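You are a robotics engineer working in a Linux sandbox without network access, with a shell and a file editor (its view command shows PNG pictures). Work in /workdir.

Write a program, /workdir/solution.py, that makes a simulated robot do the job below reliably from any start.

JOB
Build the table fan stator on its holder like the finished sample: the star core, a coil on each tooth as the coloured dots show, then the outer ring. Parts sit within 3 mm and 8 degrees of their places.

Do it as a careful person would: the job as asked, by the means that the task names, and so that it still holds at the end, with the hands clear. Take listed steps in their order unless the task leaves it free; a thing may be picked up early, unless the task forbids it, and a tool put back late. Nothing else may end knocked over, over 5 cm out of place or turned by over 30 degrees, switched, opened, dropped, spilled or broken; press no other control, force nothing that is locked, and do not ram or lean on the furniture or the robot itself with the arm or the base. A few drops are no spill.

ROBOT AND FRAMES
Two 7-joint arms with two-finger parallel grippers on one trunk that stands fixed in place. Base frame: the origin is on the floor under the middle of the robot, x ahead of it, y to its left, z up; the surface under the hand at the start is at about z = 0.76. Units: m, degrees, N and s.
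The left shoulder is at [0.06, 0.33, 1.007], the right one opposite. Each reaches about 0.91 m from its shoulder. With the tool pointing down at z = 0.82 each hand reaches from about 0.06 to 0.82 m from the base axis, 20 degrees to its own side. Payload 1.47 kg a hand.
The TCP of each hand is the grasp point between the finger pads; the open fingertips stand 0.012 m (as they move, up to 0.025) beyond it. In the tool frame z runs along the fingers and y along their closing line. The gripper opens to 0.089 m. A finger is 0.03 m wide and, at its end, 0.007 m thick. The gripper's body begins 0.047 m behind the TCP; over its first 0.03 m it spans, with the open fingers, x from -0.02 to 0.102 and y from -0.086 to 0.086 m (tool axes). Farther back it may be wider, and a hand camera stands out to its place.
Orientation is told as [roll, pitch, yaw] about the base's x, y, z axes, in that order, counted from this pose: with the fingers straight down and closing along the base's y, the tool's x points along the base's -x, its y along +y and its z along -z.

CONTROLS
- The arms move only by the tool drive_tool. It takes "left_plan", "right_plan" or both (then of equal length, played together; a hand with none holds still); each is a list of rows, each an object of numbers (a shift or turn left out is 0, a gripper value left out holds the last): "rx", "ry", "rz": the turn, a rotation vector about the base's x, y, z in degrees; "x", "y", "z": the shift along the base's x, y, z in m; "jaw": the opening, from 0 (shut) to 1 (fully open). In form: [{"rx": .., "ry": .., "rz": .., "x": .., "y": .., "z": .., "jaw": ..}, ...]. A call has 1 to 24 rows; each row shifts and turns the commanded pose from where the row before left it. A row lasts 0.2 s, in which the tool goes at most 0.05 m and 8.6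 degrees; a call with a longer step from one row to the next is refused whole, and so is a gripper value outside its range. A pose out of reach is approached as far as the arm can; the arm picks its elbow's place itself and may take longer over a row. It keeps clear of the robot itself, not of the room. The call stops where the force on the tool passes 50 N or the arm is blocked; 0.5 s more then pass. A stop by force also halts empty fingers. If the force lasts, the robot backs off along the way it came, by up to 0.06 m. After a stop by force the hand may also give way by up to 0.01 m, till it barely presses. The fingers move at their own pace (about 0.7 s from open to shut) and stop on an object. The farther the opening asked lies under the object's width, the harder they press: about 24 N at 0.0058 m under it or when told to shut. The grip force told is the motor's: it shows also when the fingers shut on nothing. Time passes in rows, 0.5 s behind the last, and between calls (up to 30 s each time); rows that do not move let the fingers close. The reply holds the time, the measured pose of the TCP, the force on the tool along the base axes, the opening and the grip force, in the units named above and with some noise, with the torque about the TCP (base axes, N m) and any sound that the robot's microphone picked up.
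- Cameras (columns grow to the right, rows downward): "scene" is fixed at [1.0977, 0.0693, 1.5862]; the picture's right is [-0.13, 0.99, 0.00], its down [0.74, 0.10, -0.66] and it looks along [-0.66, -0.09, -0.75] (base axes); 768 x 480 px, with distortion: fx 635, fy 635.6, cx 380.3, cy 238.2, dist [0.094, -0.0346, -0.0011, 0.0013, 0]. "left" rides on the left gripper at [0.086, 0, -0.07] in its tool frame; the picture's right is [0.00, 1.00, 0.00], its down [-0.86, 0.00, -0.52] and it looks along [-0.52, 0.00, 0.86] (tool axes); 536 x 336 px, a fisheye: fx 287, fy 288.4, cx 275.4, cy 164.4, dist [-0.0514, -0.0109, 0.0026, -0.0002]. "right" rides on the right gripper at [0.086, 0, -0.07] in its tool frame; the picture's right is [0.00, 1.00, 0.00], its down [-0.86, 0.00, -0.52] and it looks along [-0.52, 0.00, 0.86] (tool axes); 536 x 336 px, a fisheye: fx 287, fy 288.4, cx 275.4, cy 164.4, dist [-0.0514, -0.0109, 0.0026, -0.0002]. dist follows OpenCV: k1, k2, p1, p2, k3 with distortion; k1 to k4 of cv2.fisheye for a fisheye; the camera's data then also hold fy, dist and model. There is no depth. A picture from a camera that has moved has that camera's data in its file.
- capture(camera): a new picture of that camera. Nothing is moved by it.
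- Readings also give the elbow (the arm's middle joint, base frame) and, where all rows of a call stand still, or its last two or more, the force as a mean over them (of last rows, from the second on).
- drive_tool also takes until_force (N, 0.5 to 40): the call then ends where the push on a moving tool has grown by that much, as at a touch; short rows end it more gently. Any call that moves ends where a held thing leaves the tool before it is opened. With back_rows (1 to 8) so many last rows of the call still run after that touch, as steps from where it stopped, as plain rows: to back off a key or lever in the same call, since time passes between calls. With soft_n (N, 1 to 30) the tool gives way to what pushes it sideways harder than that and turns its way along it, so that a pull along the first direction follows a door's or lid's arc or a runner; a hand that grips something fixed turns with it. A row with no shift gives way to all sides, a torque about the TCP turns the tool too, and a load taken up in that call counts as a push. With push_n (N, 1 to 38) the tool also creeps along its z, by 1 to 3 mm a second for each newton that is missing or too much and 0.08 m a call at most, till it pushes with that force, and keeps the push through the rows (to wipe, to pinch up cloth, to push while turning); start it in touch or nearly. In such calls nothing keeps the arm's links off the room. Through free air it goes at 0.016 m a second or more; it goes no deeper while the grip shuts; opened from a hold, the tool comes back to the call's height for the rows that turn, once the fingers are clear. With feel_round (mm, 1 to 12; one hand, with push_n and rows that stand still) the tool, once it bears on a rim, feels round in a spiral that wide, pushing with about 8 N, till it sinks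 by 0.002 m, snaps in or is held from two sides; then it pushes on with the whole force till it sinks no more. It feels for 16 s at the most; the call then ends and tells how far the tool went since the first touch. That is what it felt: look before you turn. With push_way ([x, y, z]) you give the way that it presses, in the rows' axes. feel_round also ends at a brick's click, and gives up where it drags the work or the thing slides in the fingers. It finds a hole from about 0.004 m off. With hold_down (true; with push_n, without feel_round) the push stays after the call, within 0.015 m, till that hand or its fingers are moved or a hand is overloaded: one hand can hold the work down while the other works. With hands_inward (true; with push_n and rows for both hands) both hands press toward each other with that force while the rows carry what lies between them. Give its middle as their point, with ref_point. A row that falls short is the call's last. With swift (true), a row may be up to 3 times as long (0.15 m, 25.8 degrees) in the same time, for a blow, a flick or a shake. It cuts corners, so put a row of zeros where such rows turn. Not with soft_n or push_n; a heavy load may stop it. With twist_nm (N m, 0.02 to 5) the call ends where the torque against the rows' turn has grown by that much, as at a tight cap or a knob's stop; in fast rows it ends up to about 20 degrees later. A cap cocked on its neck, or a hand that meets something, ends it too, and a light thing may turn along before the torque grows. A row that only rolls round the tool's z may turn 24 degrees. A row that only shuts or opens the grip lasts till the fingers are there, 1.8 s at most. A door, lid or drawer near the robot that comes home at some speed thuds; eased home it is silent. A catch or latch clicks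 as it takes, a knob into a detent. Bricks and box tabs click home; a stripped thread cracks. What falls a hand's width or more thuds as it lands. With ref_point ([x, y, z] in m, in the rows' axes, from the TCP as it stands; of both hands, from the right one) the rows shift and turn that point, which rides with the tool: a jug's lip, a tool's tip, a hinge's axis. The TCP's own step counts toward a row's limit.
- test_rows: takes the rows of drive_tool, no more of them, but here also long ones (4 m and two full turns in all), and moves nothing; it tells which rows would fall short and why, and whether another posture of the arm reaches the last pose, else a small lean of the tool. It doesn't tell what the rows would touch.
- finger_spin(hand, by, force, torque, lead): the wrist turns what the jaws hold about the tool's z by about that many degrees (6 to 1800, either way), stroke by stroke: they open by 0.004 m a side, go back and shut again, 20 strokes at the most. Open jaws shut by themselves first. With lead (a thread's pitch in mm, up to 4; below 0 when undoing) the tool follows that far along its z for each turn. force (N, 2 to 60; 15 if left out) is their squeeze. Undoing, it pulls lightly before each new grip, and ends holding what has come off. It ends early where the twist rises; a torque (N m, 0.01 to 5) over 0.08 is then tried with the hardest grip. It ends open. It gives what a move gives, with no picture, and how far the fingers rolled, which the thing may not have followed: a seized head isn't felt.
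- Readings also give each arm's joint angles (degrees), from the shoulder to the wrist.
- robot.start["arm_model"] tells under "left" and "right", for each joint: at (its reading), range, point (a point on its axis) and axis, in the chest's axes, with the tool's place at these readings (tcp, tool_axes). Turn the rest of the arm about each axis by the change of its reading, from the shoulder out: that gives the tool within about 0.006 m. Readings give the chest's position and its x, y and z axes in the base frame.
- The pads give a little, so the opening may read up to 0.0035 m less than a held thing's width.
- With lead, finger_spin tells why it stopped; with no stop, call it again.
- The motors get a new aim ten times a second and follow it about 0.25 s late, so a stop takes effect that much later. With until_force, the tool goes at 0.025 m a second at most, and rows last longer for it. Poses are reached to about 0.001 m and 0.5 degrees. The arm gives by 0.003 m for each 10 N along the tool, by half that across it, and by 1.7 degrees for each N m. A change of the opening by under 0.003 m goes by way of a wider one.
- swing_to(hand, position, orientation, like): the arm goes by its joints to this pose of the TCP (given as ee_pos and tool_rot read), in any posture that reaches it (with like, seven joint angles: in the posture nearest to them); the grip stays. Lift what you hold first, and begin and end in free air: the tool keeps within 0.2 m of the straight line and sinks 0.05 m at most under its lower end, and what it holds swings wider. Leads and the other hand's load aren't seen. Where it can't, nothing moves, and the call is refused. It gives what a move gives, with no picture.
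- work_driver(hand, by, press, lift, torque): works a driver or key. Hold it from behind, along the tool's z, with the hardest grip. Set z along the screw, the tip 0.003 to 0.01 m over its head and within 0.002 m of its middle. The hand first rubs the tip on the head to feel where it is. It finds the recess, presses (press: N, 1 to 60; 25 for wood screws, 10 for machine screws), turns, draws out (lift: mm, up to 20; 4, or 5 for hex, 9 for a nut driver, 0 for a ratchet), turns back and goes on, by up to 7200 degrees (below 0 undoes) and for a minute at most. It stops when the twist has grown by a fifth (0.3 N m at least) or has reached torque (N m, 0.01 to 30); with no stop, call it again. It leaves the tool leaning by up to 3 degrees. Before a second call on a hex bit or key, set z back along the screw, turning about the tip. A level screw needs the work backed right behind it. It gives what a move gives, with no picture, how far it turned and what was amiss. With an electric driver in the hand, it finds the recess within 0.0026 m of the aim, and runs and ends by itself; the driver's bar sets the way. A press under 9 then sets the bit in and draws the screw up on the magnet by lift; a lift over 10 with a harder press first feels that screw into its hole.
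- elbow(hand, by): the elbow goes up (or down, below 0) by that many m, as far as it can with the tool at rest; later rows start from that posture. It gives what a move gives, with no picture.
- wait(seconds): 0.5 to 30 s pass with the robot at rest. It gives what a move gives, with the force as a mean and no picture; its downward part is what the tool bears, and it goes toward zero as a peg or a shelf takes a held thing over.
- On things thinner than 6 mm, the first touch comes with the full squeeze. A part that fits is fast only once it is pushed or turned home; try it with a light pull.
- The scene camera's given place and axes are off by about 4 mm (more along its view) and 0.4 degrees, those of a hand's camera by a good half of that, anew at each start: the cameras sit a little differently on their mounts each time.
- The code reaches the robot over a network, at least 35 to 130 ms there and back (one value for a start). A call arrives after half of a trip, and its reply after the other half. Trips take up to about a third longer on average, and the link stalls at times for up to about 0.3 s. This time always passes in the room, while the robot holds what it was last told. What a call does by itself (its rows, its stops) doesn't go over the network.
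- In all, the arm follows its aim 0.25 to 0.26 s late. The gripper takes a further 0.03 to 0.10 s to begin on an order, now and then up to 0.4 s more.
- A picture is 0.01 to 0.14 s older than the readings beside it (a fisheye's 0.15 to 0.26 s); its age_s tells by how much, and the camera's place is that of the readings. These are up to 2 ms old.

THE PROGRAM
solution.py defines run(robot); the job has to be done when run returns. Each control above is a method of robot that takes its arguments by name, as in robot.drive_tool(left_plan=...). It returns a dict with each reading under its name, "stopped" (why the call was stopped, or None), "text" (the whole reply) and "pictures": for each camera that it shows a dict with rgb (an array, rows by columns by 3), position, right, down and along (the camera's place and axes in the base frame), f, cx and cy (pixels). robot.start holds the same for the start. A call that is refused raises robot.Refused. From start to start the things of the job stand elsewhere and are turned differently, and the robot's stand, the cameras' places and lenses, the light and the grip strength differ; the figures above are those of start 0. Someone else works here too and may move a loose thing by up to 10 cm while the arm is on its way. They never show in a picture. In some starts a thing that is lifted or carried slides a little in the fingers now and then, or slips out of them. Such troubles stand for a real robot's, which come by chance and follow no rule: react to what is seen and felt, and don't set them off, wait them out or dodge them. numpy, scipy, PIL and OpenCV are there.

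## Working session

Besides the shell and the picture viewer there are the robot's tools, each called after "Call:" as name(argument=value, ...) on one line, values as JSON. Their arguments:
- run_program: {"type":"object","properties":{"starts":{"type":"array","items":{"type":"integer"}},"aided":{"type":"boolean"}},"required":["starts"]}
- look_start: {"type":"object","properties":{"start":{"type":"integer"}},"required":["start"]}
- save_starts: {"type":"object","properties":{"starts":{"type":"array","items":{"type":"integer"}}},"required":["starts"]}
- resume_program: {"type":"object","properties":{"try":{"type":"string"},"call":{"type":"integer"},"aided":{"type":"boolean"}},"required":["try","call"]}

Start 0 reads:
time_s: 0.0
left_ee_pos: [0.4285, 0.1751, 1.0166]
left_tool_rot: [0.0, 0.0, 0.0]
left_wrist_force: [-1.3, 0.6, 0.5]
left_torque: [-0.01, 0.01, 0.01]
left_width: 0.0889
left_gripper_force: 0.0
left_joint angles: [39.1, -15.5, -14.5, 124.2, -4.1, 70.9, -153.6]
left_elbow: [0.0458, 0.3593, 1.3023]
right_ee_pos: [0.4214, -0.191, 1.0772]
right_tool_rot: [0.0, 0.0, 0.0]
right_wrist_force: [-0.7, 0.1, 0.4]
right_torque: [-0.02, 0.01, -0.02]
right_width: 0.0889
right_gripper_force: 0.0
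right_joint angles: [81.7, -29.1, -46.8, 116.0, -20.9, 85.2, -139.4]
right_elbow: [0.0838, -0.4486, 1.2788]
chest position: [0.0001, 0.0, 1.0069]
chest axes: [[1.0, 0.0004, 0.0], [-0.0004, 1.0, 0.0], [0.0, 0.0, 1.0]]
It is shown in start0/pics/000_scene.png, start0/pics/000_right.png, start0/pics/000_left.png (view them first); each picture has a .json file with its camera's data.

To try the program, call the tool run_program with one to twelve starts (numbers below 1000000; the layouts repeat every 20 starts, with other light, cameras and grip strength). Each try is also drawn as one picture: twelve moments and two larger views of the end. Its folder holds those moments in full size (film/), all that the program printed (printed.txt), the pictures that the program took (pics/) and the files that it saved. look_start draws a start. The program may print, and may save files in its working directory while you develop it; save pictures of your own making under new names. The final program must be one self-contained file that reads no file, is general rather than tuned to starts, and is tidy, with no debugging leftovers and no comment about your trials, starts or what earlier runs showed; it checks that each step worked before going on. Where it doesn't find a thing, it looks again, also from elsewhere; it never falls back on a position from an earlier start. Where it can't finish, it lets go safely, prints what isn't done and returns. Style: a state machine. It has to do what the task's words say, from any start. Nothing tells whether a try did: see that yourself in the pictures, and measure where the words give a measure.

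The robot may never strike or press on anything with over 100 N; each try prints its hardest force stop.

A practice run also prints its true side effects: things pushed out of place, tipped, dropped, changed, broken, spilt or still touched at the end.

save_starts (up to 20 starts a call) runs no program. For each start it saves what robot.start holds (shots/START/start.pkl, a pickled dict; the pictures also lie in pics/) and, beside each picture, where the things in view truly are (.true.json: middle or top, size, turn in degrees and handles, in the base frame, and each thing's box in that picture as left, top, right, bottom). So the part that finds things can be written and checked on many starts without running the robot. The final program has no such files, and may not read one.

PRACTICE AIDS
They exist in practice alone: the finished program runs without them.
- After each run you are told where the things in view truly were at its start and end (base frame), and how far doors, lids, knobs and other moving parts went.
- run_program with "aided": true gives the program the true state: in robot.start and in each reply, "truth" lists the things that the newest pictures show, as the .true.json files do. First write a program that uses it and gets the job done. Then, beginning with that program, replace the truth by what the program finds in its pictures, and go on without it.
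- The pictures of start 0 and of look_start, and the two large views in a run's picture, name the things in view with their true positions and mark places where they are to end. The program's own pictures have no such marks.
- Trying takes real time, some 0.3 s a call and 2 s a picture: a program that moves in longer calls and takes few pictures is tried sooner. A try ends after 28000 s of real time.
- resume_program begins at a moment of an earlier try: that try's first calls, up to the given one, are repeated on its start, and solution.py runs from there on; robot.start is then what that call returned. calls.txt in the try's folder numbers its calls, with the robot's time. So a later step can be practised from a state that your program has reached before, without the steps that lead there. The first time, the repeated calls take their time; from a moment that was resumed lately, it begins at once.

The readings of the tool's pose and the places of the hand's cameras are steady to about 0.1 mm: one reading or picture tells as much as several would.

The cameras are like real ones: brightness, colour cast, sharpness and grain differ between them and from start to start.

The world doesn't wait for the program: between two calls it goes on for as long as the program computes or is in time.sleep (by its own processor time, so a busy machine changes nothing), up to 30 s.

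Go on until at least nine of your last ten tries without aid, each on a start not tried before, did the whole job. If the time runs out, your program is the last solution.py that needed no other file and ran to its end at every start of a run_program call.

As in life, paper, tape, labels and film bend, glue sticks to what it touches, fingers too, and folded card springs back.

```bash
cd /workdir; ls -laR . | head -50; cat start0/pics/*.json; nproc; free -g; python3 -c "import cv2, scipy, numpy; print(cv2.__version__, scipy.__version__, numpy.__version__)"; pip list 2>/dev/null
```

```text
.:
total 16
drwxr-xr-x  4 agent agent 4096 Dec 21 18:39 .
drwxr-xr-x 22 root  root  4096 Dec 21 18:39 ..
drwxr-xr-x  2 agent agent 4096 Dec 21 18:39 pics
drwxr-xr-x  3 agent agent 4096 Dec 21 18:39 start0

./pics:
total 8
drwxr-xr-x 2 agent agent 4096 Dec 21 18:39 .
drwxr-xr-x 4 agent agent 4096 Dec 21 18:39 ..

./start0:
total 12
drwxr-xr-x 3 agent agent 4096 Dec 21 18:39 .
drwxr-xr-x 4 agent agent 4096 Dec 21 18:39 ..
drwxr-xr-x 2 agent agent 4096 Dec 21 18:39 pics

./start0/pics:
total 992
drwxr-xr-x 2 agent agent   4096 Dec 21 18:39 .
drwxr-xr-x 3 agent agent   4096 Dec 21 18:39 ..
-rw-r--r-- 1 agent agent    270 Jan  1  1970 000_left.json
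-rw-r--r-- 1 agent agent 254790 Jan  1  1970 000_left.png
-rw-r--r-- 1 agent agent    276 Jan  1  1970 000_right.json
-rw-r--r-- 1 agent agent 250872 Jan  1  1970 000_right.png
-rw-r--r-- 1 agent agent    276 Jan  1  1970 000_scene.json
-rw-r--r-- 1 agent agent 481596 Jan  1  1970 000_scene.png
{"position": [0.3419, 0.1743, 1.086], "right": [0.0, 1.0, -0.0003], "down": [0.8564, 0.0001, 0.5164], "along": [0.5164, -0.0002, -0.8564], "f": 287.0, "cx": 275.4, "cy": 164.4, "fy": 288.4, "dist": [-0.0514, -0.0109, 0.0026, -0.0002], "model": "fisheye", "age_s": 0.212}{"position": [0.3361, -0.1919, 1.1473], "right": [0.0005, 1.0, -0.0002], "down": [0.8558, -0.0004, 0.5171], "along": [0.5171, -0.0004, -0.8558], "f": 287.0, "cx": 275.4, "cy": 164.4, "fy": 288.4, "dist": [-0.0514, -0.0109, 0.0026, -0.0002], "model": "fisheye", "age_s": 0.172}{"position": [1.0977, 0.0693, 1.5862], "right": [-0.1321, 0.9912, 0.0], "down": [0.7417, 0.0989, -0.6634], "along": [-0.6576, -0.0877, -0.7482], "f": 635.0, "cx": 380.3, "cy": 238.2, "fy": 635.6, "dist": [0.094, -0.0346, -0.0011, 0.0013, 0], "model": "radial", "age_s": 0.068}2
               total        used        free      shared  buff/cache   available
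Mem:               3           0           3           0           0           3
Swap:              0           0           0
4.12.0 1.16.1 2.3.5
```

View /workdir/start0/pics/000_scene.png

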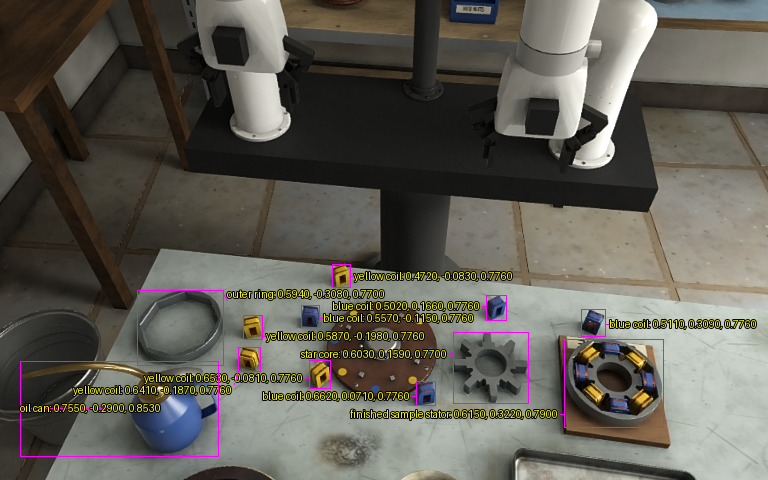

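View /workdir/start0/pics/000_right.png

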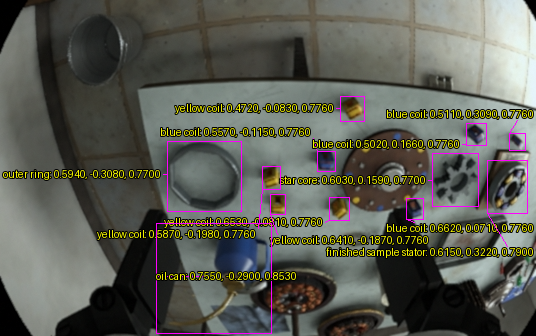

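View /workdir/start0/pics/000_left.png

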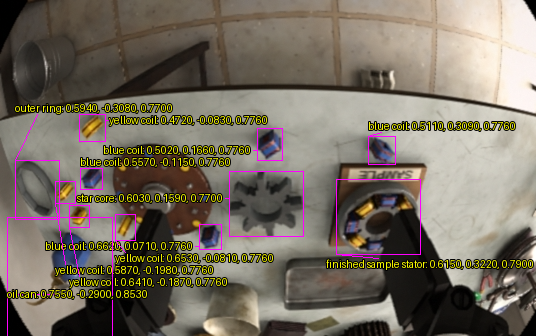

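Call:
save_starts(starts=[0,1,2,3,4,5,6,7,8,9,10,11,12,13,14,15,16,17,18,19])

```text
shots/0: start.pkl, pics/000_scene.true.json, pics/000_right.true.json, pics/000_left.true.json
shots/1: start.pkl, pics/000_scene.true.json, pics/000_right.true.json, pics/000_left.true.json
shots/2: start.pkl, pics/000_scene.true.json, pics/000_right.true.json, pics/000_left.true.json
shots/3: start.pkl, pics/000_scene.true.json, pics/000_right.true.json, pics/000_left.true.json
shots/4: start.pkl, pics/000_scene.true.json, pics/000_right.true.json, pics/000_left.true.json
shots/5: start.pkl, pics/000_scene.true.json, pics/000_right.true.json, pics/000_left.true.json
shots/6: start.pkl, pics/000_scene.true.json, pics/000_right.true.json, pics/000_left.true.json
shots/7: start.pkl, pics/000_scene.true.json, pics/000_right.true.json, pics/000_left.true.json
shots/8: start.pkl, pics/000_scene.true.json, pics/000_right.true.json, pics/000_left.true.json
shots/9: start.pkl, pics/000_scene.true.json, pics/000_right.true.json, pics/000_left.true.json
shots/10: start.pkl, pics/000_scene.true.json, pics/000_right.true.json, pics/000_left.true.json
shots/11: start.pkl, pics/000_scene.true.json, pics/000_right.true.json, pics/000_left.true.json
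shots/12: start.pkl, pics/000_scene.true.json, pics/000_right.true.json, pics/000_left.true.json
shots/13: start.pkl, pics/000_scene.true.json, pics/000_right.true.json, pics/000_left.true.json
shots/14: start.pkl, pics/000_scene.true.json, pics/000_right.true.json, pics/000_left.true.json
shots/15: start.pkl, pics/000_scene.true.json, pics/000_right.true.json, pics/000_left.true.json
shots/16: start.pkl, pics/000_scene.true.json, pics/000_right.true.json, pics/000_left.true.json
shots/17: start.pkl, pics/000_scene.true.json, pics/000_right.true.json, pics/000_left.true.json
shots/18: start.pkl, pics/000_scene.true.json, pics/000_right.true.json, pics/000_left.true.json
shots/19: start.pkl, pics/000_scene.true.json, pics/000_right.true.json, pics/000_left.true.json
```

```bash
cd /workdir; ls -R shots | head -40; ls pics | head; cat shots/0/*scene*.true.json
```

```text
shots:
0
1
10
11
12
13
14
15
16
17
18
19
2
3
4
5
6
7
8
9

shots/0:
pics
start.pkl

shots/0/pics:
000_left.json
000_left.png
000_left.true.json
000_right.json
000_right.png
000_right.true.json
000_scene.json
000_scene.png
000_scene.true.json

shots/1:
pics
start.pklcat: 'shots/0/*scene*.true.json': No such file or directory
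```

```bash
cd /workdir; cat shots/0/pics/*scene*.true.json; echo; python3 -c "
import pickle
d=pickle.load(open('shots/0/start.pkl','rb'))
for k,v in d.items():
    if k=='pictures':
        for c,p in v.items(): print(c,{a:(b if a!='rgb' else b.shape) for a,b in p.items()})
    else: print(k,':',v)
"
```

```text
{"time_s": 0.0, "things": [{"name": "star core", "centre": [0.603, 0.159, 0.77], "size": [0.104, 0.104, 0.02], "yaw": -83.0, "tilt": 0, "foot_top_z": [0.76, 0.78], "box": [453, 332, 528, 403]}, {"name": "blue coil", "centre": [0.662, 0.071, 0.776], "size": [0.016, 0.023, 0.033], "yaw": -160.0, "tilt": 0, "foot_top_z": [0.76, 0.793], "box": [416, 381, 435, 405]}, {"name": "blue coil", "centre": [0.557, -0.115, 0.776], "size": [0.016, 0.023, 0.033], "yaw": 178.0, "tilt": 0, "foot_top_z": [0.76, 0.793], "box": [301, 305, 319, 327]}, {"name": "blue coil", "centre": [0.502, 0.166, 0.776], "size": [0.016, 0.023, 0.033], "yaw": 36.0, "tilt": 0, "foot_top_z": [0.76, 0.793], "box": [486, 295, 506, 320]}, {"name": "blue coil", "centre": [0.511, 0.309, 0.776], "size": [0.016, 0.023, 0.033], "yaw": -23.0, "tilt": 0, "foot_top_z": [0.76, 0.793], "box": [581, 309, 605, 336]}, {"name": "yellow coil", "centre": [0.472, -0.083, 0.776], "size": [0.016, 0.023, 0.033], "yaw": -148.0, "tilt": 0, "foot_top_z": [0.76, 0.793], "box": [332, 264, 350, 287]}, {"name": "yellow coil", "centre": [0.653, -0.081, 0.776], "size": [0.016, 0.023, 0.033], "yaw": 52.0, "tilt": 0, "foot_top_z": [0.76, 0.793], "box": [309, 360, 330, 388]}, {"name": "yellow coil", "centre": [0.587, -0.198, 0.776], "size": [0.016, 0.023, 0.033], "yaw": -159.0, "tilt": 0, "foot_top_z": [0.76, 0.793], "box": [243, 315, 262, 339]}, {"name": "yellow coil", "centre": [0.641, -0.187, 0.776], "size": [0.016, 0.023, 0.033],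 "yaw": -7.0, "tilt": 0, "foot_top_z": [0.76, 0.793], "box": [238, 347, 260, 371]}, {"name": "outer ring", "centre": [0.594, -0.308, 0.77], "size": [0.121, 0.121, 0.02], "yaw": -101.0, "tilt": 0, "foot_top_z": [0.76, 0.78], "box": [137, 290, 223, 365]}, {"name": "finished sample stator", "centre": [0.615, 0.322, 0.79], "size": [0.122, 0.122, 0.033], "yaw": -90.0, "tilt": 0, "foot_top_z": [0.774, 0.807], "box": [564, 339, 663, 427]}, {"name": "oil can", "centre": [0.755, -0.29, 0.853], "size": [0.186, 0.078, 0.186], "yaw": 110.0, "tilt": 0, "foot_top_z": [0.76, 0.946], "handles": [[0.724, -0.204, 0.819]], "box": [20, 361, 218, 456]}]}
stopped : None
text : time_s: 0.0
left_ee_pos: [0.4285, 0.1751, 1.0166]
left_tool_rot: [0.0, 0.0, 0.0]
left_wrist_force: [-1.3, 0.6, 0.5]
left_torque: [-0.01, 0.01, 0.01]
left_width: 0.0889
left_gripper_force: 0.0
left_joint angles: [39.1, -15.5, -14.5, 124.2, -4.1, 70.9, -153.6]
left_elbow: [0.0458, 0.3593, 1.3023]
right_ee_pos: [0.4214, -0.191, 1.0772]
right_tool_rot: [0.0, 0.0, 0.0]
right_wrist_force: [-0.7, 0.1, 0.4]
right_torque: [-0.02, 0.01, -0.02]
right_width: 0.0889
right_gripper_force: 0.0
right_joint angles: [81.7, -29.1, -46.8, 116.0, -20.9, 85.2, -139.4]
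right_elbow: [0.0838, -0.4486, 1.2788]
chest position: [0.0001, 0.0, 1.0069]
chest axes: [[1.0, 0.0004, 0.0], [-0.0004, 1.0, 0.0], [0.0, 0.0, 1.0]]
time_s : 0.0
left_ee_pos : [0.4285, 0.1751, 1.0166]
left_tool_rot : [0.0, 0.0, 0.0]
left_wrist_force : [-1.3, 0.6, 0.5]
left_torque : [-0.01, 0.01, 0.01]
left_width : 0.0889
left_gripper_force : 0.0
left_joint angles : [39.1, -15.5, -14.5, 124.2, -4.1, 70.9, -153.6]
left_elbow : [0.0458, 0.3593, 1.3023]
right_ee_pos : [0.4214, -0.191, 1.0772]
right_tool_rot : [0.0, 0.0, 0.0]
right_wrist_force : [-0.7, 0.1, 0.4]
right_torque : [-0.02, 0.01, -0.02]
right_width : 0.0889
right_gripper_force : 0.0
right_joint angles : [81.7, -29.1, -46.8, 116.0, -20.9, 85.2, -139.4]
right_elbow : [0.0838, -0.4486, 1.2788]
chest position : [0.0001, 0.0, 1.0069]
chest axes : [[1.0, 0.0004, 0.0], [-0.0004, 1.0, 0.0], [0.0, 0.0, 1.0]]
scene {'position': array([1.0977, 0.0693, 1.5862]), 'right': array([-0.1321,  0.9912,  0.    ]), 'down': array([ 0.7417,  0.0989, -0.6634]), 'along': array([-0.6576, -0.0877, -0.7482]), 'f': 635.0, 'cx': 380.3, 'cy': 238.2, 'fy': 635.6, 'dist': array([ 0.094 , -0.0346, -0.0011,  0.0013,  0.    ]), 'model': 'radial', 'age_s': 0.068, 'rgb': (480, 768, 3)}
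right {'position': array([ 0.3361, -0.1919,  1.1473]), 'right': array([ 5.e-04,  1.e+00, -2.e-04]), 'down': array([ 8.558e-01, -4.000e-04,  5.171e-01]), 'along': array([ 5.171e-01, -4.000e-04, -8.558e-01]), 'f': 287.0, 'cx': 275.4, 'cy': 164.4, 'fy': 288.4, 'dist': array([-0.0514, -0.0109,  0.0026, -0.0002]), 'model': 'fisheye', 'age_s': 0.172, 'rgb': (336, 536, 3)}
left {'position': array([0.3419, 0.1743, 1.086 ]), 'right': array([ 0.e+00,  1.e+00, -3.e-04]), 'down': array([8.564e-01, 1.000e-04, 5.164e-01]), 'along': array([ 5.164e-01, -2.000e-04, -8.564e-01]), 'f': 287.0, 'cx': 275.4, 'cy': 164.4, 'fy': 288.4, 'dist': array([-0.0514, -0.0109,  0.0026, -0.0002]), 'model': 'fisheye', 'age_s': 0.212, 'rgb': (336, 536, 3)}
arm_model : {'left': {'at': [39.06, -15.51, -14.51, 124.23, -4.07, 70.86, -153.58], 'range': [[-175.0, 175.0], [-116.0, 118.0], [-175.0, 175.0], [-3.0, 181.0], [-175.0, 175.0], [-95.0, 178.0], [-175.0, 175.0]], 'point': [[0.06, 0.33, 0.0], [0.06, 0.33, 0.0], [-0.0008, 0.3794, 0.2823], [0.0455, 0.3587, 0.2959], [0.3605, 0.2086, 0.2566], [0.3605, 0.2086, 0.2566], [0.4285, 0.1748, 0.1596]], 'axis': [[0.0, 0.0, -1.0], [0.6302, 0.7764, 0.0], [0.2077, -0.1686, -0.9636], [0.4226, 0.9038, -0.067], [-0.8462, 0.42, 0.3279], [0.4445, 0.8958, 0.0], [0.0001, 0.0, 1.0]], 'slides': [False, False, False, False, False, False, False], 'tcp': [0.4285, 0.1748, 0.0098], 'tool_axes': [[-1.0, -0.0004, 0.0001], [-0.0004, 1.0, 0.0], [-0.0001, 0.0, -1.0]]}, 'right': {'at': [81.69, -29.12, -46.81, 116.0, -20.89, 85.18, -139.42], 'range': [[-175.0, 175.0], [-116.0, 118.0], [-175.0, 175.0], [-3.0, 181.0], [-175.0, 175.0], [-95.0, 178.0], [-175.0, 175.0]], 'point': [[0.06, -0.33, 0.0], [0.06, -0.33, 0.0], [0.0394, -0.4711, 0.256], [0.0818, -0.4456, 0.2735], [0.3636, -0.2406, 0.317],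 [0.3636, -0.2406, 0.317], [0.4214, -0.1911, 0.22]], 'axis': [[0.0, 0.0, 1.0], [-0.9895, 0.1445, 0.0], [-0.0703, -0.4815, 0.8736], [-0.5853, 0.7291, 0.3548], [0.7568, 0.6482, -0.0837], [-0.6505, 0.7595, -0.0007], [0.0007, -0.0003, -1.0]], 'slides': [False, False, False, False, False, False, False], 'tcp': [0.4215, -0.1912, 0.0702], 'tool_axes': [[-1.0, -0.0001, -0.0007], [-0.0001, 1.0, -0.0003], [0.0007, -0.0003, -1.0]]}}
```

```bash
cd /workdir; mkdir -p v; python3 -c "
import cv2,numpy as np
im=cv2.imread('shots/0/pics/000_scene.png')
c=im[250:460,120:690]
cv2.imwrite('v/a.png',cv2.resize(c,None,fx=3,fy=3,interpolation=cv2.INTER_CUBIC))
ims=[cv2.imread(f'shots/{i}/pics/000_scene.png')[200:480] for i in range(20)]
for k in range(2):
  cv2.imwrite(f'v/m{k}.png',np.vstack([np.hstack(ims[k*10+2*j:k*10+2*j+2]) for j in range(5)]))
"
```

```text
(no output)
```

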